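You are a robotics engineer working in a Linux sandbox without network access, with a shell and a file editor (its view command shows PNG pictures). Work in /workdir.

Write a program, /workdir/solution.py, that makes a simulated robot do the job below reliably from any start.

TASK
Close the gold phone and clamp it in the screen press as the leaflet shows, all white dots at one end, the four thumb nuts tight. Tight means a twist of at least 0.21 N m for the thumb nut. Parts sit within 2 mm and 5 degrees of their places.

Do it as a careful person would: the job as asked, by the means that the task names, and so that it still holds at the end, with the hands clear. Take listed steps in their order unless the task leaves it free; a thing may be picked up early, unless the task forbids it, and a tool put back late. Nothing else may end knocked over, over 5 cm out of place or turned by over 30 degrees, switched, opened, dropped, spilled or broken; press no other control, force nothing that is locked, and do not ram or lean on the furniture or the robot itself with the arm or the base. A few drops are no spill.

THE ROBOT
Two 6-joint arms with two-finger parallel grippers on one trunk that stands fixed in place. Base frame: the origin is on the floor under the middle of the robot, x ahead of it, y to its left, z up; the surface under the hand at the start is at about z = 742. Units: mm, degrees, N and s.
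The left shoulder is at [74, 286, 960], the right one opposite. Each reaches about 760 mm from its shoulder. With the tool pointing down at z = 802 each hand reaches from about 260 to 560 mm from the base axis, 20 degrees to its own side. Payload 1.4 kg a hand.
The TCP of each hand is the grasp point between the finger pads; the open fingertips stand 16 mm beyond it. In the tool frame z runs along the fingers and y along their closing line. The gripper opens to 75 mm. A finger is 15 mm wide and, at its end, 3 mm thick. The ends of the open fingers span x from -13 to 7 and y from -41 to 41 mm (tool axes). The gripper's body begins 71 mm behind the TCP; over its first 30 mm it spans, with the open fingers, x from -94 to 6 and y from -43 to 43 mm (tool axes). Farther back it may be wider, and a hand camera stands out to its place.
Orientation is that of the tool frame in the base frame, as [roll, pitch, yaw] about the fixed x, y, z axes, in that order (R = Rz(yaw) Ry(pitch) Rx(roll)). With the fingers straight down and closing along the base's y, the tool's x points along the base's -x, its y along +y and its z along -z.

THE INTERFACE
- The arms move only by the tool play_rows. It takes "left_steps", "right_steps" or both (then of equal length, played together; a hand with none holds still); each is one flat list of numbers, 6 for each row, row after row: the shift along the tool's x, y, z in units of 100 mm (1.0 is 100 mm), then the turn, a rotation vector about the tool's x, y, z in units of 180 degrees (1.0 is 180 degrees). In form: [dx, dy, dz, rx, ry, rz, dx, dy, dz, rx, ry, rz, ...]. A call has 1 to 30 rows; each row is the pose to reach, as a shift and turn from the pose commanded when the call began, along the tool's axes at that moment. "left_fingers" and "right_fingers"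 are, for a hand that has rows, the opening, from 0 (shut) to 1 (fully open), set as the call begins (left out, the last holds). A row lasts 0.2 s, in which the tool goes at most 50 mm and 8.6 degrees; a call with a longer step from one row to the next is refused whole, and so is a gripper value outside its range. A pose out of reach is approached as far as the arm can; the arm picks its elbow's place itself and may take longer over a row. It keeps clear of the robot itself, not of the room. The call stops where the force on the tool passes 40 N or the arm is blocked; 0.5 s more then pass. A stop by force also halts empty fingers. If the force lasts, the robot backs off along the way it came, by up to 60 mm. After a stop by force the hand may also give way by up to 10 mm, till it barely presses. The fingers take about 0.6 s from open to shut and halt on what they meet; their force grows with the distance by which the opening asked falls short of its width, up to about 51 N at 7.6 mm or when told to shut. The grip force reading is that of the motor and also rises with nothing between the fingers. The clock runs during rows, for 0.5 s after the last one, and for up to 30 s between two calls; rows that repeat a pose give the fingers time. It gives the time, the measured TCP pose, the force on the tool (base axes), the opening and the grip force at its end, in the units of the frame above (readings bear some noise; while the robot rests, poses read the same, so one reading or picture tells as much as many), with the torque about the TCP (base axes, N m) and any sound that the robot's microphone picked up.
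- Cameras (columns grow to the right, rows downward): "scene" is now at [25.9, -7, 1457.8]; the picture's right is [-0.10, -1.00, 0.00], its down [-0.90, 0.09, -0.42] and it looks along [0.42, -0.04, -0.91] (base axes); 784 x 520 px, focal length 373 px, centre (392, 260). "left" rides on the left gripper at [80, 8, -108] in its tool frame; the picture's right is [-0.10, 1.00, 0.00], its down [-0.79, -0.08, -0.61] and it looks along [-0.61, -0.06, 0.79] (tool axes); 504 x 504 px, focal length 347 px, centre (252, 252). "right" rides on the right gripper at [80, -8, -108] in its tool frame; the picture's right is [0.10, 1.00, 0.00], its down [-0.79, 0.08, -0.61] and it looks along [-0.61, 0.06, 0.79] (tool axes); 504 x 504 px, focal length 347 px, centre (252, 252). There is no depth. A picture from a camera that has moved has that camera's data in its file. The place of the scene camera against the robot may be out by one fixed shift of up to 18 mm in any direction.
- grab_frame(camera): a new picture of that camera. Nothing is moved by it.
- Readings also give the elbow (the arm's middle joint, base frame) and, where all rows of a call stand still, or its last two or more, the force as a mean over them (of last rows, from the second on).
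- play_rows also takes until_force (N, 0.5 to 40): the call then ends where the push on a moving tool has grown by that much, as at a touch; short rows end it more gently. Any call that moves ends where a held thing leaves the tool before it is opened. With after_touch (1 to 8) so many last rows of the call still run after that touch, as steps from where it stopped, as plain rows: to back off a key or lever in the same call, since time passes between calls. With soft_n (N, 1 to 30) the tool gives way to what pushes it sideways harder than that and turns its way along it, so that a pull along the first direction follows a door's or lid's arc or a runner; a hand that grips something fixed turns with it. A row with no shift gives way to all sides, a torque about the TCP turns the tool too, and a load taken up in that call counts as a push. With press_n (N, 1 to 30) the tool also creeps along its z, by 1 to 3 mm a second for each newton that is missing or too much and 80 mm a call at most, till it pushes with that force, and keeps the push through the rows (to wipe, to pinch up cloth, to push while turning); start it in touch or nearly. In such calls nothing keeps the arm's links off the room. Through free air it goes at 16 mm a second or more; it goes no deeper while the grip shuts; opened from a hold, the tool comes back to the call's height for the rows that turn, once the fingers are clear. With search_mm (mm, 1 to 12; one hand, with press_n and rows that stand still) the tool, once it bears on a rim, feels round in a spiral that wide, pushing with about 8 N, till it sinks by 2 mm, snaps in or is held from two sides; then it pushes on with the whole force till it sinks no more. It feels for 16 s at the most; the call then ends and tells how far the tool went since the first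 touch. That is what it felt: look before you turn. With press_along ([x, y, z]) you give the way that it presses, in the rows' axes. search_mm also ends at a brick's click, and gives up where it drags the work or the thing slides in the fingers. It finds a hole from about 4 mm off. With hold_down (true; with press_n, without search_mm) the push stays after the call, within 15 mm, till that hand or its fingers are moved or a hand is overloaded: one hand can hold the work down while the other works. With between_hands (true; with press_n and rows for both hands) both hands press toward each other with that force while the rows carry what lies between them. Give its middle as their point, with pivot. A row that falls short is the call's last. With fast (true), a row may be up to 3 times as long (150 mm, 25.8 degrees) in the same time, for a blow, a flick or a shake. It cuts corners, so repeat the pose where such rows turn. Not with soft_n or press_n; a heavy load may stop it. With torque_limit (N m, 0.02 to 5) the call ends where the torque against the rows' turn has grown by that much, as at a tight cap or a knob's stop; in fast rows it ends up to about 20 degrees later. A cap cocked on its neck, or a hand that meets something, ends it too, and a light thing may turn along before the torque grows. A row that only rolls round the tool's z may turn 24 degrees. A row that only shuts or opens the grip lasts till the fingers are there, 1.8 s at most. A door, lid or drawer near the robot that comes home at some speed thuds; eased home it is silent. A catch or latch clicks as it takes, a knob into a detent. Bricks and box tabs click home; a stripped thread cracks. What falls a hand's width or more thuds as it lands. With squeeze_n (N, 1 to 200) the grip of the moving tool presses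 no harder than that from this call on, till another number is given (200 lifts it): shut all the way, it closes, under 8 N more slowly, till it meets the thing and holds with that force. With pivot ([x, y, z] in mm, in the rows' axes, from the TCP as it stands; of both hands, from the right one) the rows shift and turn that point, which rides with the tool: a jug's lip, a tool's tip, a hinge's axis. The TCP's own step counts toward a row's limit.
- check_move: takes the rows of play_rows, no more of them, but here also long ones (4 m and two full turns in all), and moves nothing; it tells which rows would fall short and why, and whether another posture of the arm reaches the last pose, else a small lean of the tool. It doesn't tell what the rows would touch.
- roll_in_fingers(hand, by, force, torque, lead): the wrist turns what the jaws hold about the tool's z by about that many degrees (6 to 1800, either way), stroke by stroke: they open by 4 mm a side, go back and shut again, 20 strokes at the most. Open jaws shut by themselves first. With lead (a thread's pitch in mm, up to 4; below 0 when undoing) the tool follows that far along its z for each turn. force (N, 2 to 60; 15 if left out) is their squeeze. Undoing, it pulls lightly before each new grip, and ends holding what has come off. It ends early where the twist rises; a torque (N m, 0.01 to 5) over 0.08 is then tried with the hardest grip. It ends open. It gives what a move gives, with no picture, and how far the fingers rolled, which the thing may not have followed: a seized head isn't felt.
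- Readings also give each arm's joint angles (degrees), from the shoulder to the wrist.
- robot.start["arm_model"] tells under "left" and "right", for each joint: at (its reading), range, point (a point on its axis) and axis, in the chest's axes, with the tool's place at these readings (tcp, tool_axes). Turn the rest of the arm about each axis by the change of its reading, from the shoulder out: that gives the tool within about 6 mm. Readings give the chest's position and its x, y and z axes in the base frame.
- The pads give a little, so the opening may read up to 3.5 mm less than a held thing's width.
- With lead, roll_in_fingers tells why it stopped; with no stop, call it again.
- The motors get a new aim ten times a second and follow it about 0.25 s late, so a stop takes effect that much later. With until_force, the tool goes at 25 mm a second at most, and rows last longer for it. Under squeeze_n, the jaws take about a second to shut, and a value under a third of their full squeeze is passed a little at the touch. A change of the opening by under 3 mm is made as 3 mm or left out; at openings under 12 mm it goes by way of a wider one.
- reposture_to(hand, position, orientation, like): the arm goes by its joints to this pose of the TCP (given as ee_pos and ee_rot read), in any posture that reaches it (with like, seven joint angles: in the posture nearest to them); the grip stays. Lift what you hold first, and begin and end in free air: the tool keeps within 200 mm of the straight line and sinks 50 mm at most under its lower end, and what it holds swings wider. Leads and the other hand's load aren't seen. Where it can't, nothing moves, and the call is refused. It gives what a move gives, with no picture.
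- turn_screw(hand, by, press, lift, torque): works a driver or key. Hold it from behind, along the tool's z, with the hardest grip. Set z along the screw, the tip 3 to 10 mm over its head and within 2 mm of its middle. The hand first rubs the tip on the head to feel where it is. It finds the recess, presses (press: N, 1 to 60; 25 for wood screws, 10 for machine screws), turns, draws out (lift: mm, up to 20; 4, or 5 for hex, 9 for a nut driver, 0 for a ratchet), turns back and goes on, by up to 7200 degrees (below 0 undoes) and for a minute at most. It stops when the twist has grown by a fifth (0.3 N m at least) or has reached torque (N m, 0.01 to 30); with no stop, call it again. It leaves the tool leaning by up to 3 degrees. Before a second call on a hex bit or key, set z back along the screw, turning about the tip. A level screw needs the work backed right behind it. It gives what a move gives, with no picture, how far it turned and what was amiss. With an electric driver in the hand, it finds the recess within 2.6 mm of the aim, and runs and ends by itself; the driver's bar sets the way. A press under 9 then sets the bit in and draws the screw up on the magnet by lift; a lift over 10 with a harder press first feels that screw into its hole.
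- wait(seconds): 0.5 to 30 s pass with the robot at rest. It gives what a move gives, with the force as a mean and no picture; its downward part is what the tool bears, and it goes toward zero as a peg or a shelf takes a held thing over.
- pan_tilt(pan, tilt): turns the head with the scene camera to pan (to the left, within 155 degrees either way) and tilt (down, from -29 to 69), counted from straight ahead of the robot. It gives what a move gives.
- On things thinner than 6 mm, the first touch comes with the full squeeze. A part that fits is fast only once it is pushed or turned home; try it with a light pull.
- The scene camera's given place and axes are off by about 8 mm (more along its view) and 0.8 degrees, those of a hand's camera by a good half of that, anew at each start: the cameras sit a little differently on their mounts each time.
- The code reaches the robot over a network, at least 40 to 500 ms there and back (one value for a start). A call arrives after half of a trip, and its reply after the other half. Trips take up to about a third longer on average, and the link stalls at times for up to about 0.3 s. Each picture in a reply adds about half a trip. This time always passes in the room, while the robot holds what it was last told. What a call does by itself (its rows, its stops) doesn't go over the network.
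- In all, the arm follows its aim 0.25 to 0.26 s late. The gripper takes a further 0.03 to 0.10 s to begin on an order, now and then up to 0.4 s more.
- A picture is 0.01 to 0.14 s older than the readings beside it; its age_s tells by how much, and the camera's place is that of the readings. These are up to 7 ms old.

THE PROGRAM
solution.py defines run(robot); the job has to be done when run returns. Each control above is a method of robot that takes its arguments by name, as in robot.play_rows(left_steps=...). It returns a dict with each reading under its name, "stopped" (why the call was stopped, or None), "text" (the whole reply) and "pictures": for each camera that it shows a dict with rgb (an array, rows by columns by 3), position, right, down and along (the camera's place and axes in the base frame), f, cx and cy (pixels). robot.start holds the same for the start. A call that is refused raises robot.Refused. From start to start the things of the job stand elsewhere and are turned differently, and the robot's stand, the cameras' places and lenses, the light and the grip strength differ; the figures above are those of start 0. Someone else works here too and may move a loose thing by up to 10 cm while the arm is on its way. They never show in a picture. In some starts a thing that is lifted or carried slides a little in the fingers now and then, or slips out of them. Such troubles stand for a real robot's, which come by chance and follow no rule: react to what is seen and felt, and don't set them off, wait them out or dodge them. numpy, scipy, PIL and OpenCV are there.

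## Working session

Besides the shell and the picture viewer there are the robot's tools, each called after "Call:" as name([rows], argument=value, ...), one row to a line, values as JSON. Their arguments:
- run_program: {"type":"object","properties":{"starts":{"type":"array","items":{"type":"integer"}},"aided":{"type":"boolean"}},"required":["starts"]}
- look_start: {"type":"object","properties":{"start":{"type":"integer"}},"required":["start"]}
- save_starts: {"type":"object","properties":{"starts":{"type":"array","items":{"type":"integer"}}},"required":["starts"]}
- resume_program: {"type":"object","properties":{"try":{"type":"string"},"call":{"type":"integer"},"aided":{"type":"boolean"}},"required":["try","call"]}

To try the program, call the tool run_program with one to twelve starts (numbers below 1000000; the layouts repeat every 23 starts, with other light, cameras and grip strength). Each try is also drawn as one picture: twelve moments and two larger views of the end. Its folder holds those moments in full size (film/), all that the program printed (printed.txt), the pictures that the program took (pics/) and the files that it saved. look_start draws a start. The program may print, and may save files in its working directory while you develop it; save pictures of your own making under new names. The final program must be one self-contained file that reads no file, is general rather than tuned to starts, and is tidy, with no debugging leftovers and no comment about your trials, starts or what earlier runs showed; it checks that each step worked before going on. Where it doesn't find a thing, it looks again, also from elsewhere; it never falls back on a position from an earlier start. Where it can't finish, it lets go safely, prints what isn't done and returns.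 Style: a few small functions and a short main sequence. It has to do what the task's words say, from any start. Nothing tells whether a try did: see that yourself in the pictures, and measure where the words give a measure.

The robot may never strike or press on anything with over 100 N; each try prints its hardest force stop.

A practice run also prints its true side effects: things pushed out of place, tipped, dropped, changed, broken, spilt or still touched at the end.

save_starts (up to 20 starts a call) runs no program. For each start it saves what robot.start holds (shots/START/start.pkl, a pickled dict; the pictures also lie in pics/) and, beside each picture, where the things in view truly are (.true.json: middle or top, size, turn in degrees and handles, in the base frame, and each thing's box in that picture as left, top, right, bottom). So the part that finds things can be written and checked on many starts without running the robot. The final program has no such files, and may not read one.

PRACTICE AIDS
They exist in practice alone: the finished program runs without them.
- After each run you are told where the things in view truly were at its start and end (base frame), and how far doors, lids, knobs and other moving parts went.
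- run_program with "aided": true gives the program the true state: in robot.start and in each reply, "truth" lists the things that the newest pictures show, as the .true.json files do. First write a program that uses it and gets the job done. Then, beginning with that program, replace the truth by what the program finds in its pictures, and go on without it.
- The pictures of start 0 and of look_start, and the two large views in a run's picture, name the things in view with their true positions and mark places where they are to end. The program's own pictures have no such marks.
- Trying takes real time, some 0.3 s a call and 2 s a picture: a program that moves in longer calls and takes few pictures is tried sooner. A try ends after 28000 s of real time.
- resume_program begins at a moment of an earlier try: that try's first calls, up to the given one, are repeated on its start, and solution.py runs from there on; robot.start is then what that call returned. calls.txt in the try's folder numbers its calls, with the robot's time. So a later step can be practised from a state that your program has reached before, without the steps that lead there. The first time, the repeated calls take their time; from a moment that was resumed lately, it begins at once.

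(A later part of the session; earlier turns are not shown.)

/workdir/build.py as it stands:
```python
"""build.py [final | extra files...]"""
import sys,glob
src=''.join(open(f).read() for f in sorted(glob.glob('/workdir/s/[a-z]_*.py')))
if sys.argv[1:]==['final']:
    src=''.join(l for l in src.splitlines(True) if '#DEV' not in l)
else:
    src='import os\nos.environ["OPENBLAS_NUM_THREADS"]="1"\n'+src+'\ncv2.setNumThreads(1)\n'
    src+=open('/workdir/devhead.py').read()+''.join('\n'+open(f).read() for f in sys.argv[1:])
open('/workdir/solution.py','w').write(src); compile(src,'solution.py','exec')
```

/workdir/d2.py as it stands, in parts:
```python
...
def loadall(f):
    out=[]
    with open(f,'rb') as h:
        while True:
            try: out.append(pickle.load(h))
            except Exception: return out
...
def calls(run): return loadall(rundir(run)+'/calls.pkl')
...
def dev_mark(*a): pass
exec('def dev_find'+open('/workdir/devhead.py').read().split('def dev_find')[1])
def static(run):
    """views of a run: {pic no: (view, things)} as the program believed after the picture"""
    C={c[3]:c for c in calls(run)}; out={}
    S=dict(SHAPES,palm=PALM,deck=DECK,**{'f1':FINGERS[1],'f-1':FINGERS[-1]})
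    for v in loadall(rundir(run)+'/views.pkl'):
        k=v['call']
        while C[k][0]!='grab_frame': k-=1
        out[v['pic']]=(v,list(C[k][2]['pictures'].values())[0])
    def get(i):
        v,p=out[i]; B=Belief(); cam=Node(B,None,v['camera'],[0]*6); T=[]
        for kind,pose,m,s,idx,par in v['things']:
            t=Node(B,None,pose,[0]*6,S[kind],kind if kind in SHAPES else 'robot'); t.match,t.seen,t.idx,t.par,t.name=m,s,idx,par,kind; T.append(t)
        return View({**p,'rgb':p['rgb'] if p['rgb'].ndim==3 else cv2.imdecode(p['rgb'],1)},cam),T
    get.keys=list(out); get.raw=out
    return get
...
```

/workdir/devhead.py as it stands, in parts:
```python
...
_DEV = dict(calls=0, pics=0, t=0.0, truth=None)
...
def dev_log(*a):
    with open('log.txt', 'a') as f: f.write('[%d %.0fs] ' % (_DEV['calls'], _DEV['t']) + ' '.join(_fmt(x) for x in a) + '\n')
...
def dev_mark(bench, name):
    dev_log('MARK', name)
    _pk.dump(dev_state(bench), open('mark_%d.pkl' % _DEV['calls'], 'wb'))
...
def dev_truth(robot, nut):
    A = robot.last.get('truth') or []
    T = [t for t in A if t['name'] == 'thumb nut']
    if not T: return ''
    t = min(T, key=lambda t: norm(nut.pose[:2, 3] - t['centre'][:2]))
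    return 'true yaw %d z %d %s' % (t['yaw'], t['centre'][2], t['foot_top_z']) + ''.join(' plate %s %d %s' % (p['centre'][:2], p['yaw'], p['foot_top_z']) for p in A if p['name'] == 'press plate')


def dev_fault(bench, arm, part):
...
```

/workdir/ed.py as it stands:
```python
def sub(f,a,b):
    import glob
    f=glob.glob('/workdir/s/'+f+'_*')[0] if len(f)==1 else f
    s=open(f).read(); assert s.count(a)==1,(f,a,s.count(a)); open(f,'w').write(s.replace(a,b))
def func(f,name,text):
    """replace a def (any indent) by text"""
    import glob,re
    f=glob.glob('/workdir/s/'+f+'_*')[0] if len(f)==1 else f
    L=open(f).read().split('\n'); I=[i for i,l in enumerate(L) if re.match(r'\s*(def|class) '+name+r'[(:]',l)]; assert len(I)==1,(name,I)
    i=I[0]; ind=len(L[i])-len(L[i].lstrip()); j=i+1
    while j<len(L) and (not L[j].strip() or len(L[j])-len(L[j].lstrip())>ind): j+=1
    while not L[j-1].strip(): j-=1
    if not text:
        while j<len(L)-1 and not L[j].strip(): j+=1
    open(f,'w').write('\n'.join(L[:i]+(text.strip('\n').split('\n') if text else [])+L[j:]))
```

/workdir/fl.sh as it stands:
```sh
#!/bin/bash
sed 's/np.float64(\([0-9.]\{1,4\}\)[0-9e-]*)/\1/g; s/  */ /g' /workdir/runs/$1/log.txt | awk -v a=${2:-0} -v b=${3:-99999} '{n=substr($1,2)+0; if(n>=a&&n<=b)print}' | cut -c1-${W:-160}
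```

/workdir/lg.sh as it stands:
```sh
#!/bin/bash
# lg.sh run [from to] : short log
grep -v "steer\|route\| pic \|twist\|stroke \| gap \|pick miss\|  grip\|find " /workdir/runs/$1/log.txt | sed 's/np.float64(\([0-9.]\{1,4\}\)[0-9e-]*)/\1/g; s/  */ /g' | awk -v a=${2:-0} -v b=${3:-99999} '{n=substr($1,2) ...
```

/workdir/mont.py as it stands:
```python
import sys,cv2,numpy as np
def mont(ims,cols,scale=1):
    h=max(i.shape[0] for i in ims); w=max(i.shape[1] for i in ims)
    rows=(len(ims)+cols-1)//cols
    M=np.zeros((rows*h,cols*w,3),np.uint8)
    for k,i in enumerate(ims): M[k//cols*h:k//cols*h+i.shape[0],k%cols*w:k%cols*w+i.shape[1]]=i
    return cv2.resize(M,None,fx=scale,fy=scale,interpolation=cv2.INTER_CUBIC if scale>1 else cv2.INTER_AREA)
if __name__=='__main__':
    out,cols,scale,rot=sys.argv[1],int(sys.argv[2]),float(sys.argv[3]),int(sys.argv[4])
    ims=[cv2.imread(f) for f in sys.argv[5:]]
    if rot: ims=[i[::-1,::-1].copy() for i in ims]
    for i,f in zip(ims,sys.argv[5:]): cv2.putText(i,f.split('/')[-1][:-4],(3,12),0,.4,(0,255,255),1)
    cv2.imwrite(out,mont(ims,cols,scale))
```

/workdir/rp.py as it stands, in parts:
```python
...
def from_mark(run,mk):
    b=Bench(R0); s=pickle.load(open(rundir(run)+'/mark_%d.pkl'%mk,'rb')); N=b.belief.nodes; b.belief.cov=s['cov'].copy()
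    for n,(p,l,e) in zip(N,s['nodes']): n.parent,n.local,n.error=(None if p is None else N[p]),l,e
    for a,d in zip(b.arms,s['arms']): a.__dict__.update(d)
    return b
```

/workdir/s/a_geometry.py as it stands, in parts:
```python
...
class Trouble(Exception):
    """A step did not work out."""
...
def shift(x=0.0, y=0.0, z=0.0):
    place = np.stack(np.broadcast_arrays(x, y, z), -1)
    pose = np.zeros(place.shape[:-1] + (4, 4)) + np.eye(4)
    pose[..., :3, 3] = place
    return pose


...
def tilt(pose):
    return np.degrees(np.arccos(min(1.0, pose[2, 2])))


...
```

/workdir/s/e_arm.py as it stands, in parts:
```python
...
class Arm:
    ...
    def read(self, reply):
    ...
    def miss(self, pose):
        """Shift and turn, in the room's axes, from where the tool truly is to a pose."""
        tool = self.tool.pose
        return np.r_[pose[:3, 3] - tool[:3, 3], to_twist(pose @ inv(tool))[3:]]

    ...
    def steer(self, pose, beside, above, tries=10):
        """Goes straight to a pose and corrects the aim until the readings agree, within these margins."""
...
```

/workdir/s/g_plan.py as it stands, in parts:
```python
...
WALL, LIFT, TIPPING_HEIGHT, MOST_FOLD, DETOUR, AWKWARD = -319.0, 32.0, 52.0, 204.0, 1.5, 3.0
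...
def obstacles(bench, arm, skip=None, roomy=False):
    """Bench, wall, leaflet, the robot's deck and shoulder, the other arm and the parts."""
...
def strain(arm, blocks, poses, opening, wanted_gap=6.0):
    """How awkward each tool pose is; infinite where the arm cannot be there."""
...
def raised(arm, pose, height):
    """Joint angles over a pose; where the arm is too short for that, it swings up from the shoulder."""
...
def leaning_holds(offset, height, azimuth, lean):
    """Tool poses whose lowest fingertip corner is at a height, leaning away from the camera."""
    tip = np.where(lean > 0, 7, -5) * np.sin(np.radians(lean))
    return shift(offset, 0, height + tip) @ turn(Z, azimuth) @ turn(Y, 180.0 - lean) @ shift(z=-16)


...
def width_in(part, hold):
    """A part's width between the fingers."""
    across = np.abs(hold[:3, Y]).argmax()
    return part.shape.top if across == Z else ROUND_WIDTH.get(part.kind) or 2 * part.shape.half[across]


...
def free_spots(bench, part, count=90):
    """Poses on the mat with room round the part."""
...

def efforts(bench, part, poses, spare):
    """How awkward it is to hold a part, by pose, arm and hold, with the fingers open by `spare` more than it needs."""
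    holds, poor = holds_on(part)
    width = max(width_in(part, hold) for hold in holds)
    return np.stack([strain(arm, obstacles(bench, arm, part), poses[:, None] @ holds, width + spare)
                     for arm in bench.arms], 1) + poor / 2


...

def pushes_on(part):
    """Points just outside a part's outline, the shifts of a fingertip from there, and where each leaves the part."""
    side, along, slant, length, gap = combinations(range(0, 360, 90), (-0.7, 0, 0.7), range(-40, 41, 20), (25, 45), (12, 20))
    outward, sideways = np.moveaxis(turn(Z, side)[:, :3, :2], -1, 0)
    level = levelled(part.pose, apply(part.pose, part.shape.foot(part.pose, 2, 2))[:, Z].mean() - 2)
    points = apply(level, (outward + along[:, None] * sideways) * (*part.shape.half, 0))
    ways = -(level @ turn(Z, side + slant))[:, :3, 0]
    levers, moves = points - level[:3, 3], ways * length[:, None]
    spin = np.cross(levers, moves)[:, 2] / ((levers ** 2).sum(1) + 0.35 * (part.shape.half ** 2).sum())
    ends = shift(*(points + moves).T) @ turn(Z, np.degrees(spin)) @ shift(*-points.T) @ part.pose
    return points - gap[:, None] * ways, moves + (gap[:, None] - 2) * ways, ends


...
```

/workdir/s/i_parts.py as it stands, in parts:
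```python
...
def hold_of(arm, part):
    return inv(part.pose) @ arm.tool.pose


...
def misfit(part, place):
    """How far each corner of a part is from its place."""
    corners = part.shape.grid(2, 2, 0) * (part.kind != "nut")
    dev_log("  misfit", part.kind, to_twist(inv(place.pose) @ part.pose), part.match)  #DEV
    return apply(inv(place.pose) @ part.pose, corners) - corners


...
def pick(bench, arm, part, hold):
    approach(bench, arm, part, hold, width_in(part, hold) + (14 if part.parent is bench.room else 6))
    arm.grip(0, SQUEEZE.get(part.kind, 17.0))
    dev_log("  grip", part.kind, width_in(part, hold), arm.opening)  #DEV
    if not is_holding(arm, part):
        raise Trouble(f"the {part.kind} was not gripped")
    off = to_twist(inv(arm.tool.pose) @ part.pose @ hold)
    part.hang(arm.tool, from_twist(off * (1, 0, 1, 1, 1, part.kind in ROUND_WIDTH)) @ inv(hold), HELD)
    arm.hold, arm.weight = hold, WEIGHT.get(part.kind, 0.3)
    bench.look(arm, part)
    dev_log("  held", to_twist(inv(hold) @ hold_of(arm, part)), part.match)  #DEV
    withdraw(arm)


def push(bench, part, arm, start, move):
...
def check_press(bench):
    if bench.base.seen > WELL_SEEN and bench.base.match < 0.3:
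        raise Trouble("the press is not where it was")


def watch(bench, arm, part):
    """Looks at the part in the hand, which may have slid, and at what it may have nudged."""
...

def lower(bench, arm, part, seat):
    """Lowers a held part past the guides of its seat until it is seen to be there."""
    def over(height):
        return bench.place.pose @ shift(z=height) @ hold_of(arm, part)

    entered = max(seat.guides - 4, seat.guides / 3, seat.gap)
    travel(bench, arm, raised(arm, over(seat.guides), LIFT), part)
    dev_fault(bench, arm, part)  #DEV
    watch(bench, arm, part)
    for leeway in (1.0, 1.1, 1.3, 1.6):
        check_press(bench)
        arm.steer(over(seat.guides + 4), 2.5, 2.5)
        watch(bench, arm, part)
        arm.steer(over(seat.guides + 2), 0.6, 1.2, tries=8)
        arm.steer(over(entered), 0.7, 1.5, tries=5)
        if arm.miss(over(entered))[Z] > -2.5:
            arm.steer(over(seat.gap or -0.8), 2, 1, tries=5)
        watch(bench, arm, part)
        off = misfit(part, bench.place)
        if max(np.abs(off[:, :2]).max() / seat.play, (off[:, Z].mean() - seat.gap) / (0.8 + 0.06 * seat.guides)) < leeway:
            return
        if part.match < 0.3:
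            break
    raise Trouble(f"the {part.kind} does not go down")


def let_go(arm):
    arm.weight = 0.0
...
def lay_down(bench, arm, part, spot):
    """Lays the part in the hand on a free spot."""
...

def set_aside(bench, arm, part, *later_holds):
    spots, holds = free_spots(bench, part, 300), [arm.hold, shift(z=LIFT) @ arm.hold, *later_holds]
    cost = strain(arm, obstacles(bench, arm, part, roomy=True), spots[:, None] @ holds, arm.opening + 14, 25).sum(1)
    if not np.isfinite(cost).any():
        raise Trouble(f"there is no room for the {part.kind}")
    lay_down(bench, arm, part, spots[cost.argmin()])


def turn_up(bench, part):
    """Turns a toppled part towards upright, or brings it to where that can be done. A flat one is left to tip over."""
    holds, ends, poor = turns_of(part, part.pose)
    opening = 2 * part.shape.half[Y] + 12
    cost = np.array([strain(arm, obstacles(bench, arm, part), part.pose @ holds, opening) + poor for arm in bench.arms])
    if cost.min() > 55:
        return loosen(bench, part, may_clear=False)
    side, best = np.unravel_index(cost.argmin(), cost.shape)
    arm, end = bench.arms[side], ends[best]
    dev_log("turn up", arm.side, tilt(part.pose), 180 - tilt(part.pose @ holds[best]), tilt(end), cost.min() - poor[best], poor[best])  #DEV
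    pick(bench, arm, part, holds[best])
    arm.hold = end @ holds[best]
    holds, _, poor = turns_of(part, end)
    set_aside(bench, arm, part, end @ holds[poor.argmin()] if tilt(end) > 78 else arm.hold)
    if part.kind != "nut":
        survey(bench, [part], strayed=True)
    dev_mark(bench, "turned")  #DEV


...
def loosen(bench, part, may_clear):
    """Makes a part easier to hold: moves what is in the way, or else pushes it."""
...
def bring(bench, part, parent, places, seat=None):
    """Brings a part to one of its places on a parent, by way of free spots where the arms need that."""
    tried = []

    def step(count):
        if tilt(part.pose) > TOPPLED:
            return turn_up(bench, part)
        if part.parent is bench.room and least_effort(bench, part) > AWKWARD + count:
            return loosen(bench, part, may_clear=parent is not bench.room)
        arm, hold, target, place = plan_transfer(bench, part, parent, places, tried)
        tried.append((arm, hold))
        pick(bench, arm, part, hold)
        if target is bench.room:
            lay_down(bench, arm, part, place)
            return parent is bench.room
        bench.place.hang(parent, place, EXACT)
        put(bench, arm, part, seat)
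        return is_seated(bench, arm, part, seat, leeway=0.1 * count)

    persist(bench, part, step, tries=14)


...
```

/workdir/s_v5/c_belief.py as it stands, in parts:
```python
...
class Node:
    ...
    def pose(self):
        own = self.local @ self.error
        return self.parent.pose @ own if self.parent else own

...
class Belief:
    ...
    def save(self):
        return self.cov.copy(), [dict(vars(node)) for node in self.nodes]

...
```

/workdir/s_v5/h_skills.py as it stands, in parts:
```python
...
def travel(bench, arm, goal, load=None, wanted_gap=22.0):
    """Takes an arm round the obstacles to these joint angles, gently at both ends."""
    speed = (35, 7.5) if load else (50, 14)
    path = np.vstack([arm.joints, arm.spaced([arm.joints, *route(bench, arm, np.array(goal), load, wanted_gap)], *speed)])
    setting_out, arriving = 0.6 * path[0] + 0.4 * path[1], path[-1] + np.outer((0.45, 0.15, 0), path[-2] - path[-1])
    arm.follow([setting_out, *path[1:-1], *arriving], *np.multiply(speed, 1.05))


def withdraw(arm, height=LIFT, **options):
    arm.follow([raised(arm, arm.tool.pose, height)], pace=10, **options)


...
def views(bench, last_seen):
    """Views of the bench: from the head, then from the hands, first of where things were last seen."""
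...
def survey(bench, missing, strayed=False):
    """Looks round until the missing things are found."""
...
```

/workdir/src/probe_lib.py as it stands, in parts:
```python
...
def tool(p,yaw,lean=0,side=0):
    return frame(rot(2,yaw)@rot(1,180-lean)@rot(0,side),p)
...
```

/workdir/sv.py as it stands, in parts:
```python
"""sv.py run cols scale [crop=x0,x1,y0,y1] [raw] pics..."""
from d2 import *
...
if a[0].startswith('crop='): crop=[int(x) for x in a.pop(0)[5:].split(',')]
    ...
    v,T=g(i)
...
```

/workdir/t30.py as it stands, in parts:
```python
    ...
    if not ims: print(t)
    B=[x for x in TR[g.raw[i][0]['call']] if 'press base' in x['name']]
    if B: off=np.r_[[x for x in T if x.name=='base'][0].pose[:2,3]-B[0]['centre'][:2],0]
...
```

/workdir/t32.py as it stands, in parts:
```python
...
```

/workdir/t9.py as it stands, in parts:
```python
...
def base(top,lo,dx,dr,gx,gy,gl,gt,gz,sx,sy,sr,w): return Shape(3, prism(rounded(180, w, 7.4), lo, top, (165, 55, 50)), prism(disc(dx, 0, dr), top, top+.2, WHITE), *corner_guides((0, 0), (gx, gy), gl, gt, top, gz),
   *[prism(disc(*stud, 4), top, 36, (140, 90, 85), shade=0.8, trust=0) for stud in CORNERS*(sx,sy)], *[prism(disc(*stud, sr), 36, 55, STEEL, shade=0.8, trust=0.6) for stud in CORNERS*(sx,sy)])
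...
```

```bash
cd /workdir && grep -H "OTHER SIDE\|REVERSED" runs/03[12]_start*/log.txt | cut -c1-90; W=150 ./lg.sh 032_start45 640 1040 | grep -v "vantage\|MARK\|swinging" | head -70
```

```text
runs/031_start24/log.txt:[12 33s] REVERSED phone
runs/031_start24/log.txt:[64 121s] REVERSED phone
runs/031_start25/log.txt:[313 589s] OTHER SIDE 0.99 0.92
runs/031_start29/log.txt:[514 748s] OTHER SIDE 0.85 0.76
runs/031_start36/log.txt:[11 30s] REVERSED phone
runs/031_start36/log.txt:[16 37s] REVERSED phone
runs/032_start54/log.txt:[567 1041s] OTHER SIDE 0.89 0.89
runs/032_start54/log.txt:[573 1050s] OTHER SIDE 0.98 0.88
[640 992s] held [ 1.8 -0.06 0.93 -0.44 0.41 0.01] 0.90
[647 1003s] second look [0.90, 0.63] [0.89, 0.64]
[649 1006s] plan nut left direct off -0 az -135 lean 0 0.01 0.01 0.02 [-20. 31. 105. 43. 2. -80.] [-21. 50. 57. 72. 2. 107.]
[655 1018s] second look [0.0, 0.81] [0.0, 0.82]
[655 1018s] TROUBLE the nut is not where it was
[662 1028s] found nut [407.76 192.18 741.97] 11.19 0.00 1.00 1.85 3
[662 1028s] plan nut left direct off -0 az -165 lean 0 0.01 0.01 0.02 [-11. 42. 85. 52. 2. -38.] [-21. 50. 57. 71. 2. 107.]
[675 1046s] held [ 1.27 0.13 0.19 -0.03 0. 0.09] 0.77
[678 1054s] second look [0.57, 0.92] [0.58, 0.92]
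[680 1056s] second look [0.59, 0.95] [0.58, 0.95]
[695 1073s] second look [0.59, 0.93] [0.58, 0.94]
[695 1073s] misfit nut [-1.08 1.65 6.16 -0.41 0.16 0.06] 0.59
[699 1077s] second look [0.59, 0.98] [0.58, 0.98]
[708 1087s] second look [0.63, 0.96] [0.63, 0.96]
[708 1087s] misfit nut [ 0.32 0.32 -0.04 -0.75 -0.25 0.2 ] 0.63
[713 1092s] misfit nut [ 0.48 0.09 -0. -0.63 -0.18 0.16] 0.88
[713 1092s] strokes 0.05 left 25 8.00
[764 1204s] behind 0.48 0.75
[765 1206s] plan nut right direct off -10 az 150 lean 48 1.26 0.33 2.35 [ 9. 55. 66. 24. 23. 38.] [30. 42. 84. 5. -7. -1.]
[771 1218s] second look [0.43] [0.70]
[771 1218s] TROUBLE the nut has to be taken another way
[774 1223s] push nut right -7.85 9.14 0.67 [33.67 0.55 3.57] [-62.98 1.57 -0. ] -1.43 35.00 [ 11. 70. 39. 41. 15. -34.] -0.54
[794 1260s] found nut [ 611.21 -272.28 747.83] -2.80 41.32 0.96 1.47 27
[794 1260s] push nut right -8.49 9.02 0.00 [32.61 4. -5.81] [-60.18 -18.63 -0. ] -40.39 35.00 [ 12. 65. 50. 34. 16. -57.] -0.45
[797 1272s] second look [0.32] [0.39]
[797 1272s] found nut [ 611.61 -279.62 740.04] -5.63 6.57 0.86 1.38 3
[797 1272s] TROUBLE the nut is not where it was
[800 1277s] plan nut right direct off -8 az 135 lean 48 2.26 0.33 3.35 [ 9. 61. 53. 43. 33. 57.] [33. 43. 84. 6. 6. 12.]
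[805 1284s] TROUBLE the nut has to be taken another way
[808 1289s] push nut right -8.19 9.44 0.43 [33.79 0.21 2.08] [-62.71 5.99 -0. ] -5.46 35.00 [ 9. 67. 45. 37. 15. -34.] -0.55
[827 1326s] found nut [ 589.96 -288.98 741.97] -8.71 0.55 0.95 1.64 3
[827 1326s] plan nut right direct off -9 az 150 lean 40 1.08 0.33 1.98 [ 7. 52. 71. 27. 25. 43.] [30. 45. 73. 21. -7. -1.]
[839 1342s] second look [0.63] [0.76]
[839 1342s] held [ 1.51 0.04 2.77 -0.2 0.07 0.51] 0.76
[842 1348s] second look [0.75, 0.59] [0.77, 0.59]
[844 1350s] second look [0.83, 0.60] [0.83, 0.60]
[855 1362s] second look [0.80, 0.63] [0.82, 0.62]
[855 1362s] misfit nut [ 1.83 -1.2 7.42 -0.01 -0.24 -0.2 ] 0.80
[859 1366s] second look [0.79, 0.62] [0.82, 0.62]
[868 1377s] second look [0.80, 0.64] [0.84, 0.64]
[868 1377s] misfit nut [ 1.24 -1.9 7.4 0.13 0.73 0.07] 0.81
[872 1381s] second look [0.83, 0.64] [0.82, 0.63]
[886 1397s] second look [0.86, 0.62] [0.87, 0.62]
[886 1397s] misfit nut [ 2.41 -1.37 7.49 0.49 0.51 -0.08] 0.86
[891 1402s] second look [0.83, 0.60] [0.84, 0.60]
[898 1410s] second look [0.87, 0.62] [0.87, 0.61]
[898 1410s] misfit nut [ 2.72 -1.06 7.4 0.6 0.05 0.31] 0.87
[898 1410s] TROUBLE the nut does not go down
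[906 1421s] plan nut right direct off -7 az 180 lean 24 0.01 0.32 0.59 [ 46. 37. 96. 26. -14. -24.] [30. 59. 41. 56. -5. -1.]
[915 1432s] held [-0.24 0.03 1.65 -0.09 -0.15 0.27] 0.89
[946 1470s] second look [0.34, 0.69] [0.88, 0.71]
[946 1470s] misfit nut [ 2.4 -0.71 6.34 1.88 8.44 0.13] 0.88
[949 1473s] second look [0.10, 0.64] [0.08, 0.64]
[960 1485s] second look [0.12, 0.63] [0.07, 0.64]
[960 1485s] misfit nut [ 3.26 -0.13 1.49 -0.04 -0.56 -0.03] 0.13
[960 1485s] TROUBLE the nut does not go down
[964 1492s] second look [0.10, 0.69] [0.06, 0.69]
[967 1495s] second look [0.11, 0.73] [0.08, 0.73]
[973 1505s] plan nut right direct off -6 az -150 lean 24 0.01 0.31 0.57 [ 34. 48. 74. 36. -13. -21.] [31. 59. 42. 55. -5. -1.]
[978 1513s] second look [0.97, 0.46] [0.97, 0.62]
[985 1522s] second look [0.95, 0.64] [0.94, 0.64]
[985 1522s] held [-1.03 0.07 0.54 0.52 -0.53 -0.02] 0.95
[1005 1546s] second look [0.94, 0.62] [0.93, 0.64]
[1005 1546s] misfit nut [ 0.2 -0.09 0.32 -0.28 -0.03 -0.08] 0.94
[1008 1549s] misfit nut [ 0.23 0.16 0.42 -0.32 -0.09 -0.06] 0.96
[1008 1549s] strokes 0.13 right 13 32.00
```

```bash
cd /workdir && python3 trk.py 032_start45 840 962 nut | cut -c1-1500; W=110 ./fl.sh 032_start45 842 872 | grep -v "second\|route"
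```

```text
840:nut 327,-167,32 y-86 t1 | 841:nut 74,-45,95 y-12 t0 | 843:nut 74,-44,67 y-12 t0 | 845:nut 73,-42,67 y-12 t0 | 846:nut 73,-43,66 y-11 t0 | 847:nut 73,-44,64 y-11 t0 | 848:nut 73,-43,64 y-11 t1 | 850:nut 72,-42,65 y-11 t1 | 851:nut 72,-42,63 y-11 t1 | 857:nut 72,-45,62 y-12 t1 | 863:nut 74,-40,66 y-12 t0 | 864:nut 74,-39,63 y-23 t2 | 866:nut 73,-38,63 y-23 t2 | 870:nut 72,-42,63 y-23 t2 | 871:nut 72,-42,65 y-23 t2 | 873:nut 72,-42,65 y-23 t2 | 874:nut 72,-40,66 y-23 t2 | 877:nut 73,-39,66 y-23 t1 | 880:nut 72,-40,65 y-23 t2 | 882:nut 72,-40,63 y-23 t2 | 889:nut 72,-45,62 y-23 t2 | 890:nut 72,-44,63 y-23 t1 | 900:nut 72,-42,84 y-23 t1 | 901:nut -65,-189,38 y-14 t3 | 903:nut -65,-189,11 y-14 t3 | 904:nut -66,-189,11 y-14 t3 | 905:nut -66,-189,7 y-14 t0 | 914:nut -66,-189,8 y-14 t0 | 916:nut -65,-194,33 y-14 t1 | 917:nut 71,-49,92 y-53 t1 | 919:nut 71,-47,66 y-54 t0 | 920:nut 72,-46,63 y-54 t0 | 921:nut 71,-47,63 y-54 t1 | 925:nut 73,-46,66 y-54 t1 | 930:nut 73,-44,63 y-54 t2 | 933:nut 73,-44,64 y-54 t2 | 934:nut 73,-43,66 y-54 t2 | 935:nut 73,-43,63 y-54 t1 | 939:nut 73,-42,63 y-56 t3 | 942:nut 74,-41,62 y-58 t9
[842 1348s] pic 142 mat:0.77/7 robot:0.93/45 robot:0.92/46 base:0.60/108 plate:0.66/137 nut:0.73/49 nut:0.72/7
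[842 1348s] pic 142 mat:0.89/7 robot:0.93/45 robot:0.92/46 base:0.60/108 plate:0.65/136 nut:0.73/49 nut:0.72/7
[843 1350s] steer [ 0.43 1.01 0.37 0.25 -0.46 0.39]
[844 1350s] pic 143 mat:0.79/6 robot:0.93/45 robot:0.94/46 base:0.61/104 plate:0.60/124 pad:0.00/8 nut:1.00/13
[844 1350s] pic 143 mat:0.79/6 robot:0.93/45 robot:0.94/46 base:0.61/104 plate:0.60/125 pad:0.00/8 nut:1.00/13
[844 1350s] steer [ 0.16 1.43 -1.8 0.35 -0.55 0.41]
[845 1352s] steer [-1.91 0.6 -1.38 -0.14 0.1 0.44]
[846 1353s] steer [-0.52 -0.38 -1.06 -0.27 0.02 0.31]
[847 1354s] steer [ 0.47 1.37 1.2 0.07 -0.25 0.34]
[848 1355s] steer [-0.23 0.05 1.25 -0.33 -0.02 0.24]
[849 1356s] steer [ 0.27 0.15 0.95 -0.28 -0.11 0.24]
[849 1356s] steer [ 0.27 0.15 -5.05 -0.28 -0.11 0.24]
[850 1358s] steer [-0.91 -0.86 -4.95 -0.54 0.32 0.24]
[851 1359s] steer [-1.31 -0.05 -3.27 -0.35 0.31 0.17]
[852 1360s] steer [-1.22 -0.26 -3.24 -0.48 0.22 0.04]
[853 1361s] steer [-1.31 -1.36 -3.04 -0.59 0.4 0.04]
[855 1362s] pic 144 mat:0.85/6 robot:0.94/45 robot:0.86/46 base:0.64/101 plate:0.59/121 pad:0.00/31 nut:0.97/1
[855 1362s] pic 144 mat:0.85/6 robot:0.94/45 robot:0.86/46 base:0.63/102 plate:0.59/121 pad:0.01/31 nut:0.96/2
[855 1362s] misfit nut [ 1.83 -1.2 7.42 -0.01 -0.24 -0.2 ] 0.80
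[855 1362s] steer [-1.77 -1.17 4.62 -0.22 0.1 0.2 ]
[856 1364s] steer [-1.77 -1.48 3.32 -0.28 0.19 0.2 ]
[857 1365s] steer [ 1.38 0.08 4.29 0.28 -0.43 -0.06]
[858 1366s] steer [ 0.88 0.26 2.17 0.36 -0.26 0.07]
[859 1366s] pic 145 mat:0.87/6 robot:0.95/45 robot:0.83/46 base:0.63/107 plate:0.59/124 pad:0.00/13 nut:0.94/2
[859 1366s] pic 145 mat:0.90/6 robot:0.95/45 robot:0.83/46 base:0.62/106 plate:0.60/124 pad:0.00/8 nut:0.89/24
[859 1366s] steer [ 1.51 1.06 0.81 0.55 -0.59 0.02]
[860 1368s] steer [ 1.02 -0.05 0.83 0.32 -0.37 -0.05]
[861 1369s] steer [ 0.43 0.95 0.38 0.52 -0.25 0.15]
[862 1370s] steer [-0.47 -0.28 -0.39 0.24 0.05 -0.02]
[862 1370s] steer [-0.46 -0.28 -6.39 0.24 0.05 -0.02]
[863 1372s] steer [-2.43 -1.21 -6.4 0.04 0.51 0.14]
[864 1373s] steer [-0.94 0.15 -3.52 0.31 0.09 0.15]
[865 1374s] steer [-1.05 0.44 -3.1 0.24 0.04 -0.02]
[866 1376s] steer [-0.55 -0.35 -3. 0.24 0.05 -0.02]
[868 1377s] pic 146 mat:0.87/6 robot:0.92/45 robot:0.83/46 base:0.64/100 plate:0.60/120 pad:0.00/30 nut:0.96/2
[868 1377s] pic 146 mat:0.88/6 robot:0.92/45 robot:0.82/47 base:0.64/100 plate:0.61/121 pad:0.04/31 nut:0.98/1
[868 1377s] misfit nut [ 1.24 -1.9 7.4 0.13 0.73 0.07] 0.81
[868 1377s] steer [-2.37 -0.57 4.48 0.62 -0.4 -0.07]
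[869 1379s] steer [-2.57 -0.38 3.39 0.45 -0.27 -0.03]
[870 1380s] steer [-0.1 0.35 3.12 0.29 -0.6 -0.1 ]
[871 1381s] steer [ 0.71 0.96 1.33 0.15 -0.66 0.27]
[872 1381s] pic 147 mat:0.83/6 robot:0.94/45 robot:0.82/46 base:0.64/105 plate:0.60/124 pad:0.01/42 nut:1.00/9
[872 1381s] pic 147 mat:0.90/6 robot:0.93/45 robot:0.82/46 base:0.64/105 plate:0.60/124 pad:0.01/31 nut:1.00/1
[872 1381s] steer [ 1.12 0.58 -0.25 0.5 -1.1 0.26]
```

```bash
cd /workdir && python3 sv.py 032_start45 2 1.6 crop=0,504,0,330 142 143 145 146; grep " pic 14[2-6] " runs/032_start45/log.txt | cut -c1-200 | awk 'NR%2'
```

```text
[842 1348s]   pic 142 mat:0.77/7 robot:0.93/45 robot:0.92/46 base:0.60/108 plate:0.66/137 nut:0.73/49 nut:0.72/73 nut:0.76/48
[844 1350s]   pic 143 mat:0.79/6 robot:0.93/45 robot:0.94/46 base:0.61/104 plate:0.60/124 pad:0.00/8 nut:1.00/13 nut:0.78/72 nut:0.83/45
[855 1362s]   pic 144 mat:0.85/6 robot:0.94/45 robot:0.86/46 base:0.64/101 plate:0.59/121 pad:0.00/31 nut:0.97/19 nut:0.70/72 nut:0.80/44
[859 1366s]   pic 145 mat:0.87/6 robot:0.95/45 robot:0.83/46 base:0.63/107 plate:0.59/124 pad:0.00/13 nut:0.94/21 nut:0.74/72 nut:0.80/45
[868 1377s]   pic 146 mat:0.87/6 robot:0.92/45 robot:0.83/46 base:0.64/100 plate:0.60/120 pad:0.00/30 nut:0.96/20 nut:0.74/72 nut:0.81/41
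```

View /workdir/pics/m.png

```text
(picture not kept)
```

```bash
cd /workdir && cat > t33.py <<'E'
from d2 import *
rows=[]
for d in sorted(glob.glob('runs/029_start*')+glob.glob('runs/032_start*')):
    run=os.path.basename(d); TR={}; Bs=[]
    for c in calls(run): TR[c[3]]=c[2].get('truth')
    last={}
    for v in loadall(d+'/views.pkl'): last[v['pic']]=v
    for v in last.values():
        th=v['things']; base=[t for t in th if t[0]=='base']
        if not base: continue
        palms={t[4]:t[1] for t in th if t[0]=='palm'}
        for t in th:
            if t[0]=='nut' and t[5] in palms:
                rel=(inv(base[0][1])@t[1])[:3,3]
                if norm(np.abs(rel[:2])-(72,45))>8 or not 54<rel[2]<70: continue
                T=TR[v['call']] or []; B=[x for x in T if 'press base' in x['name']]; N=[x for x in T if x['name']=='thumb nut' and x['centre'][2]>800]
                if not B or not N: continue
                tr=np.subtract(N[0]['centre'],(*B[0]['centre'][:2],749.5)); e=tr-(t[1][:3,3]-base[0][1][:3,3])
                w=t[1][:3,3]-v['camera'][:3,3]; w[2]=0; w/=norm(w)
                rows.append((180-tilt(palms[t[5]]),e@w,e@(w[1],-w[0],0),e[2],int(run.split('start')[1])))
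R=np.array(rows); np.save('t33.npy',R)
for lo,hi in ((0,6),(6,20),(20,30),(30,60)):
    m=(R[:,0]>=lo)&(R[:,0]<hi); print(lo,hi,m.sum(),R[m,1:4].mean(0),R[m,1:4].std(0))
print([(int(s),round(float(R[R[:,4]==s,1].mean()),1)) for s in np.unique(R[:,4])])
E
python3 t33.py 2>&1 | tail
```

```text
0 6 38 [-0.4   0.02  0.47] [0.85 0.73 1.  ]
6 20 22 [-0.36 -0.14 -0.13] [0.87 0.66 1.28]
20 30 42 [-0.15  0.25 -0.4 ] [0.75 0.69 0.91]
30 60 39 [ 0.88  0.18 -0.78] [1.34 0.71 0.76]
[(0, 0.3), (3, -0.5), (5, -0.4), (6, -0.2), (8, -0.6), (12, -0.3), (18, 0.1), (19, -1.0), (21, -0.4), (22, -0.5), (44, -0.6), (45, 0.7), (46, 1.1), (48, -0.3), (49, 0.1), (50, 0.5), (51, -0.4), (53, -0.2), (54, -0.6), (55, 0.1)]
```

```bash
cd /workdir && python3 - <<'E'
from ed import *
func('i','lower','''
def lower(bench, arm, part, seat):
    """Lowers a held part past its guides until it is seen to be seated. If it sticks, tries nearer and farther too."""
    def over(height):
        return shift(*aside * np.cross(arm.tool.pose[:3, Y], (0, 0, 1))) @ bench.place.pose @ shift(z=height) @ hold_of(arm, part)

    entered, aside = max(seat.guides - 4, seat.guides / 3, seat.gap), 0.0
    travel(bench, arm, raised(arm, over(seat.guides), LIFT), part)
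    dev_fault(bench, arm, part)  #DEV
    watch(bench, arm, part)
    for leeway, next_way in ((1.0, 0), (1.1, -1), (1.3, 1), (1.6, 0)):
        check_press(bench)
        arm.steer(over(seat.guides + 4), 2.5, 2.5)
        watch(bench, arm, part)
        arm.steer(over(seat.guides + 2), 0.6, 1.2, tries=8)
        arm.steer(over(entered), 0.7, 1.5, tries=5)
        stuck = arm.miss(over(entered))[Z] < -2.5
        if not stuck:
            arm.steer(over(seat.gap or -0.8), 2, 1, tries=5)
        watch(bench, arm, part)
        off, aside = misfit(part, bench.place), stuck * next_way * seat.play
        if max(np.abs(off[:, :2]).max() / seat.play, (off[:, Z].mean() - seat.gap) / (0.8 + 0.06 * seat.guides)) < leeway:
            return
        if part.match < 0.3:
            break
    raise Trouble(f"the {part.kind} does not go down")
''')
sub('i','leeway=0.1 * count','leeway=0.07 * count')
sub('i','tries=14','tries=20')
sub('i','''    tried = []

    def step(count):
''','''    tried = []
    dev_flip(bench, part)  #DEV

    def step(count):
''')
open('devhead.py','a').write('''

def dev_flip(bench, part):
    global turns_of
    start = int(_os.getcwd().split('start')[-1]); key = 'flip%d' % bench.parts.index(part)
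    if part.kind.upper() not in eval(open('/workdir/faults.txt').read()).get(start, '') or _DEV.get(key): return
    _DEV[key] = 1; real = turns_of
    def fake(p, pose):
        h, e, poor = real(p, pose); return h, e, poor + 60 * e[:, 2, 2]
    turns_of = fake
    try: turn_up(bench, part)
    except Trouble as e: dev_log('flip trouble', e)
    turns_of = real; dev_log('FAULT flipped', part.kind); dev_mark(bench, 'flipped')
''')
E
echo "{47:'BATTERY'}" > faults.txt; ls runs/033_start47 | grep mark; tail -3 runs/033_start47/calls.txt; grep "MARK" runs/032_start49/log.txt | head -8
```

```text
mark_144.pkl
mark_174.pkl
mark_181.pkl
179 329.8 s pan_tilt
180 331.1 s wait
181 331.5 s grab_frame
[29 62s] MARK calibrated
[66 118s] MARK pad
[122 212s] MARK phone
[166 285s] MARK board
[220 377s] MARK battery
[238 414s] MARK pushed
[291 500s] MARK screen
[320 542s] MARK pad
```

```bash
cd /workdir && echo "{49:'BATTERY'}" > faults.txt; echo "{49:('032_start49:166',1,1)}" > resume.txt; python3 build.py
```

```text
(no output)
```

Call:
resume_program(try="032_start49", call=166, aided=true)

```text
start 49: the program ran to its end; ended at 426 s after 80 calls; force stops 0; side effects: none; picture: runs/036_start49/film.png
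truly, at the start (base frame, mm): screen press base middle [559.0, 240.0, 770.0], turned -44.0 degrees; pressing pad middle [269.0, 190.0, 744.0], turned -49.0 degrees; open gold phone middle [643.0, 99.0, 745.0], turned 43.0 degrees; small logic board middle [539.0, 36.0, 744.0], turned 117.0 degrees; narrow silver battery middle [568.0, -88.0, 744.0], turned -140.0 degrees; small phone screen middle [712.0, 46.0, 751.0], turned 43.0 degrees; pressing pad middle [402.0, 106.0, 744.0], turned 36.0 degrees; press plate middle [367.0, 298.0, 756.0], turned 47.0 degrees; thumb nut middle [451.0, 36.0, 749.0], turned -142.0 degrees; thumb nut middle [500.0, -64.0, 749.0], turned -179.0 degrees; thumb nut middle [623.0, -31.0, 749.0], turned -152.0 degrees; thumb nut middle [447.0, 216.0, 749.0], turned -28.0 degrees; shield can middle [194.0, 322.0, 744.0], turned -45.0 degrees; tablet main board middle [223.0, 400.0, 751.0], turned -45.0 degrees; tablet battery middle [325.0, 445.0, 745.0], turned -45.0 degrees; tablet battery middle [269.0, 502.0, 745.0], turned -45.0 degrees
truly, at the end (base frame, mm): screen press base middle [559.0, 240.0, 770.0], turned -44.0 degrees; pressing pad middle [269.0, 190.0, 744.0], turned -49.0 degrees; open gold phone middle [559.0, 240.0, 766.0], turned -44.0 degrees; small logic board middle [529.0, 265.0, 766.0], turned -45.0 degrees; narrow silver battery middle [573.0, 226.0, 766.0], turned -44.0 degrees; small phone screen middle [712.0, 46.0, 751.0], turned 43.0 degrees; pressing pad middle [559.0, 240.0, 760.0], turned -44.0 degrees; press plate middle [367.0, 298.0, 756.0], turned 47.0 degrees; thumb nut middle [451.0, 36.0, 749.0], turned -142.0 degrees; thumb nut middle [500.0, -64.0, 749.0], turned -179.0 degrees; thumb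 nut middle [623.0, -31.0, 749.0], turned -152.0 degrees; thumb nut middle [447.0, 216.0, 749.0], turned -28.0 degrees; tablet main board middle [223.0, 400.0, 751.0], turned -45.0 degrees; shield can middle [194.0, 322.0, 744.0], turned -45.0 degrees; tablet battery middle [269.0, 502.0, 745.0], turned -45.0 degrees; tablet battery middle [325.0, 445.0, 745.0], turned -45.0 degrees
```

```bash
cd /workdir && W=130 ./fl.sh 036_start49 | grep -v "vantage\|MARK\|swinging\|steer\|route\| pic " | head -50; python3 trk.py 036_start49 0 9999 battery | cut -c1-1100; python3 t30.py 036_start49 battery 36 56 2>&1 | tail -1 | cut -c1-700
```

```text
[166 285s] turn up right 0.08 48.00 107.99 0.05 -5.06
[175 303s] pick miss [ 0.35 -0.31 1.46 0.54 0.29 0.21]
[176 305s] grip battery 33.60 32.90
[177 305s] held [ 1.44 -0.1 1.17 0.17 0.17 -0.23] 0.90
[178 307s] flip trouble there is no room for the battery
[178 307s] FAULT flipped battery
[178 307s] plan battery right via off 17 az -0 lean 16 0.25 0.38 2.48 [ 22. 65. 34. 66. -4. -15.] [ 49. 58. 54. 62. -15. -68.]
[181 312s] second look [0.06, 0.79] [0.05, 0.78]
[181 312s] TROUBLE the battery is not where it was
[188 324s] find battery [549.39 -77. 742.02] -139.15 0.00 0.97 57.97 0.92
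[188 324s] find battery [549.4 -77. 742. ] -139.15 0.00 0.97 57.97 0.92
[188 324s] find battery [549.4 -77.03 746.12] -139.23 180.00 0.86 44.15 0.78
[188 324s] find battery [549.48 -77.05 746. ] -139.23 180.00 0.86 44.14 0.78
[188 324s] found battery [549.4 -77. 742. ] -139.15 0.00 0.97 1.89 5
[188 324s] plan battery right via off 17 az -0 lean 16 0.43 0.37 2.58 [ 23. 66. 39. 59. -4. -15.] [ 49. 58. 54. 62. -15. -68.]
[197 344s] pick miss [ 0.89 0.51 0.87 -0.07 -0. -0.05]
[198 346s] grip battery 33.60 33.20
[199 346s] held [ 1.32 -0.18 0.6 0. -0.24 -0.08] 0.85
[208 362s] plan battery left direct off -11 az 180 lean 16 0.01 0.37 0.48 [-34. 32. 103. 29. 9. 27.] [-7. 57. 50. 58. 11. 38.]
[216 380s] pick miss [-0.61 0.35 0.34 -0.1 0.14 -0.06]
[217 382s] grip battery 33.60 32.90
[218 382s] held [-0.32 0.06 0.59 -0.11 0.24 -0.07] 0.99
[236 409s] misfit battery [-0.22 0.08 -0.05 0.19 -0.13 0.05] 0.96
[239 413s] misfit battery [-0.07 0.07 0.15 0.1 -0.15 0.05] 0.99
0:bat 234,-230,2 y-96 t0 | 178:bat 234,-232,30 y-96 t1 | 179:bat 234,-232,2 y-96 t0 | 200:bat 232,-235,28 y-96 t1 | 201:bat -28,-245,36 y-16 t0 | 202:bat -27,-244,36 y-16 t0 | 203:bat -28,-242,8 y-16 t0 | 204:bat -29,-241,7 y-16 t0 | 205:bat -28,-243,2 y-16 t0 | 219:bat -30,-243,31 y-16 t0 | 220:bat 17,-3,58 y-1 t1 | 222:bat 20,-1,33 y-1 t1 | 223:bat 21,-0,31 y-1 t1 | 225:bat 21,-0,29 y-1 t1 | 226:bat 21,0,28 y-1 t1 | 227:bat 19,-1,26 y-1 t1 | 229:bat 20,-0,28 y-1 t1 | 232:bat 21,1,27 y-1 t1 | 234:bat 21,0,25 y0 t0 | 235:bat 20,-0,24 y0 t0
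42 [203. 197. 189.] [191. 187. 182.]; 43 [ 57.  97. 158.] [76. 75. 71.]; 44 [94. 90. 83.] [174. 166. 155.]; 45 [188. 182. 175.] [181. 174. 168.]; 46 [146. 140. 132.] [103. 100.  95.]; 47 [169. 165. 157.] [150. 145. 140.]; 48 [166. 161. 154.] [85. 82. 80.]; 49 [ 38.  73. 122.] [63. 60. 58.]; 50 [121. 117. 113.] [112. 108. 105.]; 51 [112. 108. 103.] [84. 81. 80.]; 52 [184. 172. 160.] [111. 103.  94.]; 53 [108.  99.  91.] [110. 104.  97.]; 54 [148. 139. 131.] [106. 100.  95.]; 55 [115. 108.  97.] [103.  95.  90.]; 
```

View /workdir/pics/m.png

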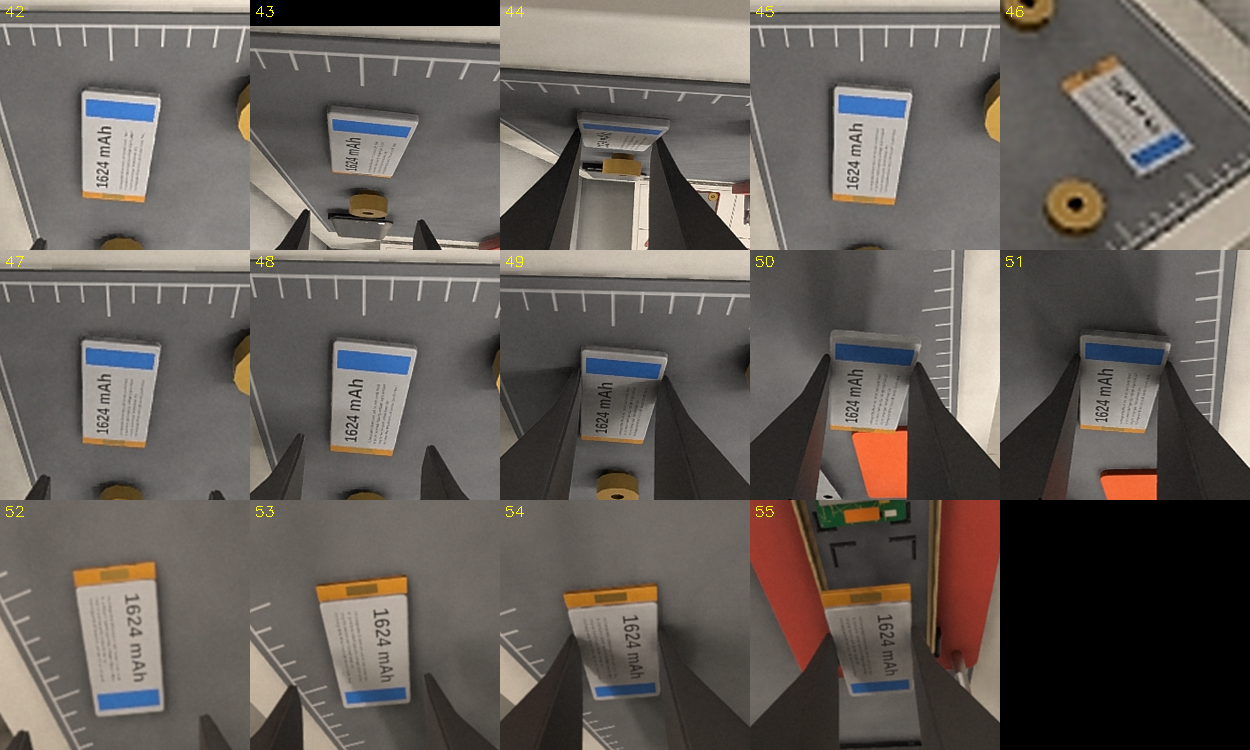

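```bash
cd /workdir && cat > t34.py <<'E'
from rp import *
import re
for d in sorted(glob.glob('runs/029_start*')+glob.glob('runs/032_start*')):
    run=os.path.basename(d); mk=[int(re.match(r'\[(\d+)',l).group(1)) for l in open(d+'/log.txt') if 'MARK phone' in l][-1]
    b=from_mark(run,mk); p=b.parts[-1]; spots=free_spots(b,p,300); out=[]
    for a in b.arms:
        for h,lean in ((52,-60),(0,-32),(0,48)):
            H=leaning_holds(0.,h,0.,np.array(float(lean)))
            out.append(int(np.isfinite(strain(a,obstacles(b,a,p,roomy=True),spots[:,None]@[H,shift(z=LIFT)@H],44,25).sum(1)).sum()))
    print(run[9:],out,end='; ')
E
python3 t34.py 2>&1 | tail
```

```text
0 [1, 8, 41, 21, 67, 103]; 12 [3, 9, 50, 17, 37, 108]; 18 [35, 84, 85, 9, 18, 88]; 19 [13, 54, 61, 16, 32, 100]; 21 [0, 4, 28, 38, 59, 103]; 22 [8, 21, 56, 34, 57, 110]; 3 [20, 32, 79, 8, 13, 79]; 5 [17, 40, 75, 10, 22, 92]; 6 [15, 30, 52, 11, 20, 61]; 8 [15, 29, 52, 3, 7, 57]; 44 [1, 5, 29, 40, 62, 101]; 45 [8, 19, 58, 35, 58, 110]; 46 [3, 9, 41, 21, 66, 103]; 47 [39, 62, 78, 4, 6, 60]; 48 [20, 38, 59, 6, 8, 50]; 49 [19, 35, 79, 7, 11, 77]; 50 [2, 2, 49, 26, 43, 101]; 51 [17, 38, 73, 10, 22, 91]; 52 [17, 31, 53, 11, 19, 63]; 53 [0, 1, 20, 8, 11, 48]; 54 [16, 30, 52, 3, 7, 56]; 55 [5, 20, 40, 15, 24, 77]; 
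```

```bash
cd /workdir && python3 - <<'E'
from ed import *
func('i','set_aside','')
func('i','turn_up','''
def turn_up(bench, part):
    """Turns a toppled part towards upright, or brings it to where that can be done. A flat one is left to tip over."""
    plan = plan_turn(bench, part)
    if not plan:
        return loosen(bench, part, may_clear=False)
    arm, hold, release, spot = plan
    pick(bench, arm, part, hold)
    arm.hold = release
    lay_down(bench, arm, part, spot)
    if part.kind != "nut":
        survey(bench, [part], strayed=True)
    dev_mark(bench, "turned")  #DEV
''')
sub('i','''            withdraw(arm)
            return set_aside(bench, arm, part)
''','''            spot = spot_for(bench, arm, part, arm.hold, arm.hold)
            if spot is None:
                raise Trouble(f"there is no room for the {part.kind}")
            withdraw(arm)
            return lay_down(bench, arm, part, spot)
''')
sub('g','''def efforts(''','''def spot_for(bench, arm, part, release, next_hold):
    """The free spot, if any, at which a part is most easily let go and taken again."""
    spots, opening = free_spots(bench, part, 600), width_in(part, np.eye(4)) + 14
    poses = spots[:, None] @ [release, shift(z=LIFT) @ release, next_hold]
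    cost = np.minimum(strain(arm, obstacles(bench, arm, part, roomy=True), poses, opening, 25), (np.inf, np.inf, 10)).sum(1)
    return spots[cost.argmin()] if np.isfinite(cost).any() else None


def efforts(''')
sub('g','''def pushes_on(''','''def plan_turn(bench, part):
    """Arm, hold, tool pose over the spot, and spot for the next move of a toppled part, if there is one."""
    holds, ends, poor = turns_of(part, part.pose)
    opening = width_in(part, np.eye(4)) + 12
    cost = np.array([strain(arm, obstacles(bench, arm, part), part.pose @ holds, opening) + poor for arm in bench.arms])
    for side, k in zip(*np.unravel_index(cost.argsort(None)[:(cost < 55).sum()], cost.shape)):
        arm, release, (later, _, useless) = bench.arms[side], ends[k] @ holds[k], turns_of(part, ends[k])
        spot = spot_for(bench, arm, part, release, ends[k] @ later[useless.argmin()] if tilt(ends[k]) > 78 else release)
        if spot is not None:
            dev_log("turn up", arm.side, tilt(part.pose), 180 - tilt(part.pose @ holds[k]), tilt(ends[k]), cost[side, k] - poor[k], poor[k])  #DEV
            return arm, holds[k], release, spot
    return None


def pushes_on(''')
E
python3 t32.py 2>&1 | tail -14; python3 build.py
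```

```text
found board [378.03  91.39 746.11] 55.48 178.81 1.00 1.83 7
turn up left 178.81 48.00 71.22 0.00 -5.87
pick left 29.7 [-33.  28. 135. -31.   1.   1.]
lay [375.47 128.44 741.92] [-55.  63.  70.  84. -52.  47.] 120.00000000000001 [13.86 -0.   64.33]
0.4403822422027588
turn up right 86.40 40.00 86.40 0.09 2.63
pick right 28.0 [ 34.  67.  43.  31. -10. -12.]
lay [367.97 -16.15 741.85] [  31.   52.   69.   70.  -39. -107.] 140.0 [-10.28   0.    23.18]
0.3719053268432617
turn up left 86.00 40.00 86.00 0.00 1.26
pick left 15.1 [-25.  51.  76.  13.  -0.  -1.]
lay [326.12  26.47 741.79] [-42.  25. 126.  -9.  12.  14.] 140.0 [-10.28   0.    23.21]
0.38735389709472656
False [-174.32  -29.2   -21.57] 0.008931890287533032 [-4.28 20.78  0.01]
```

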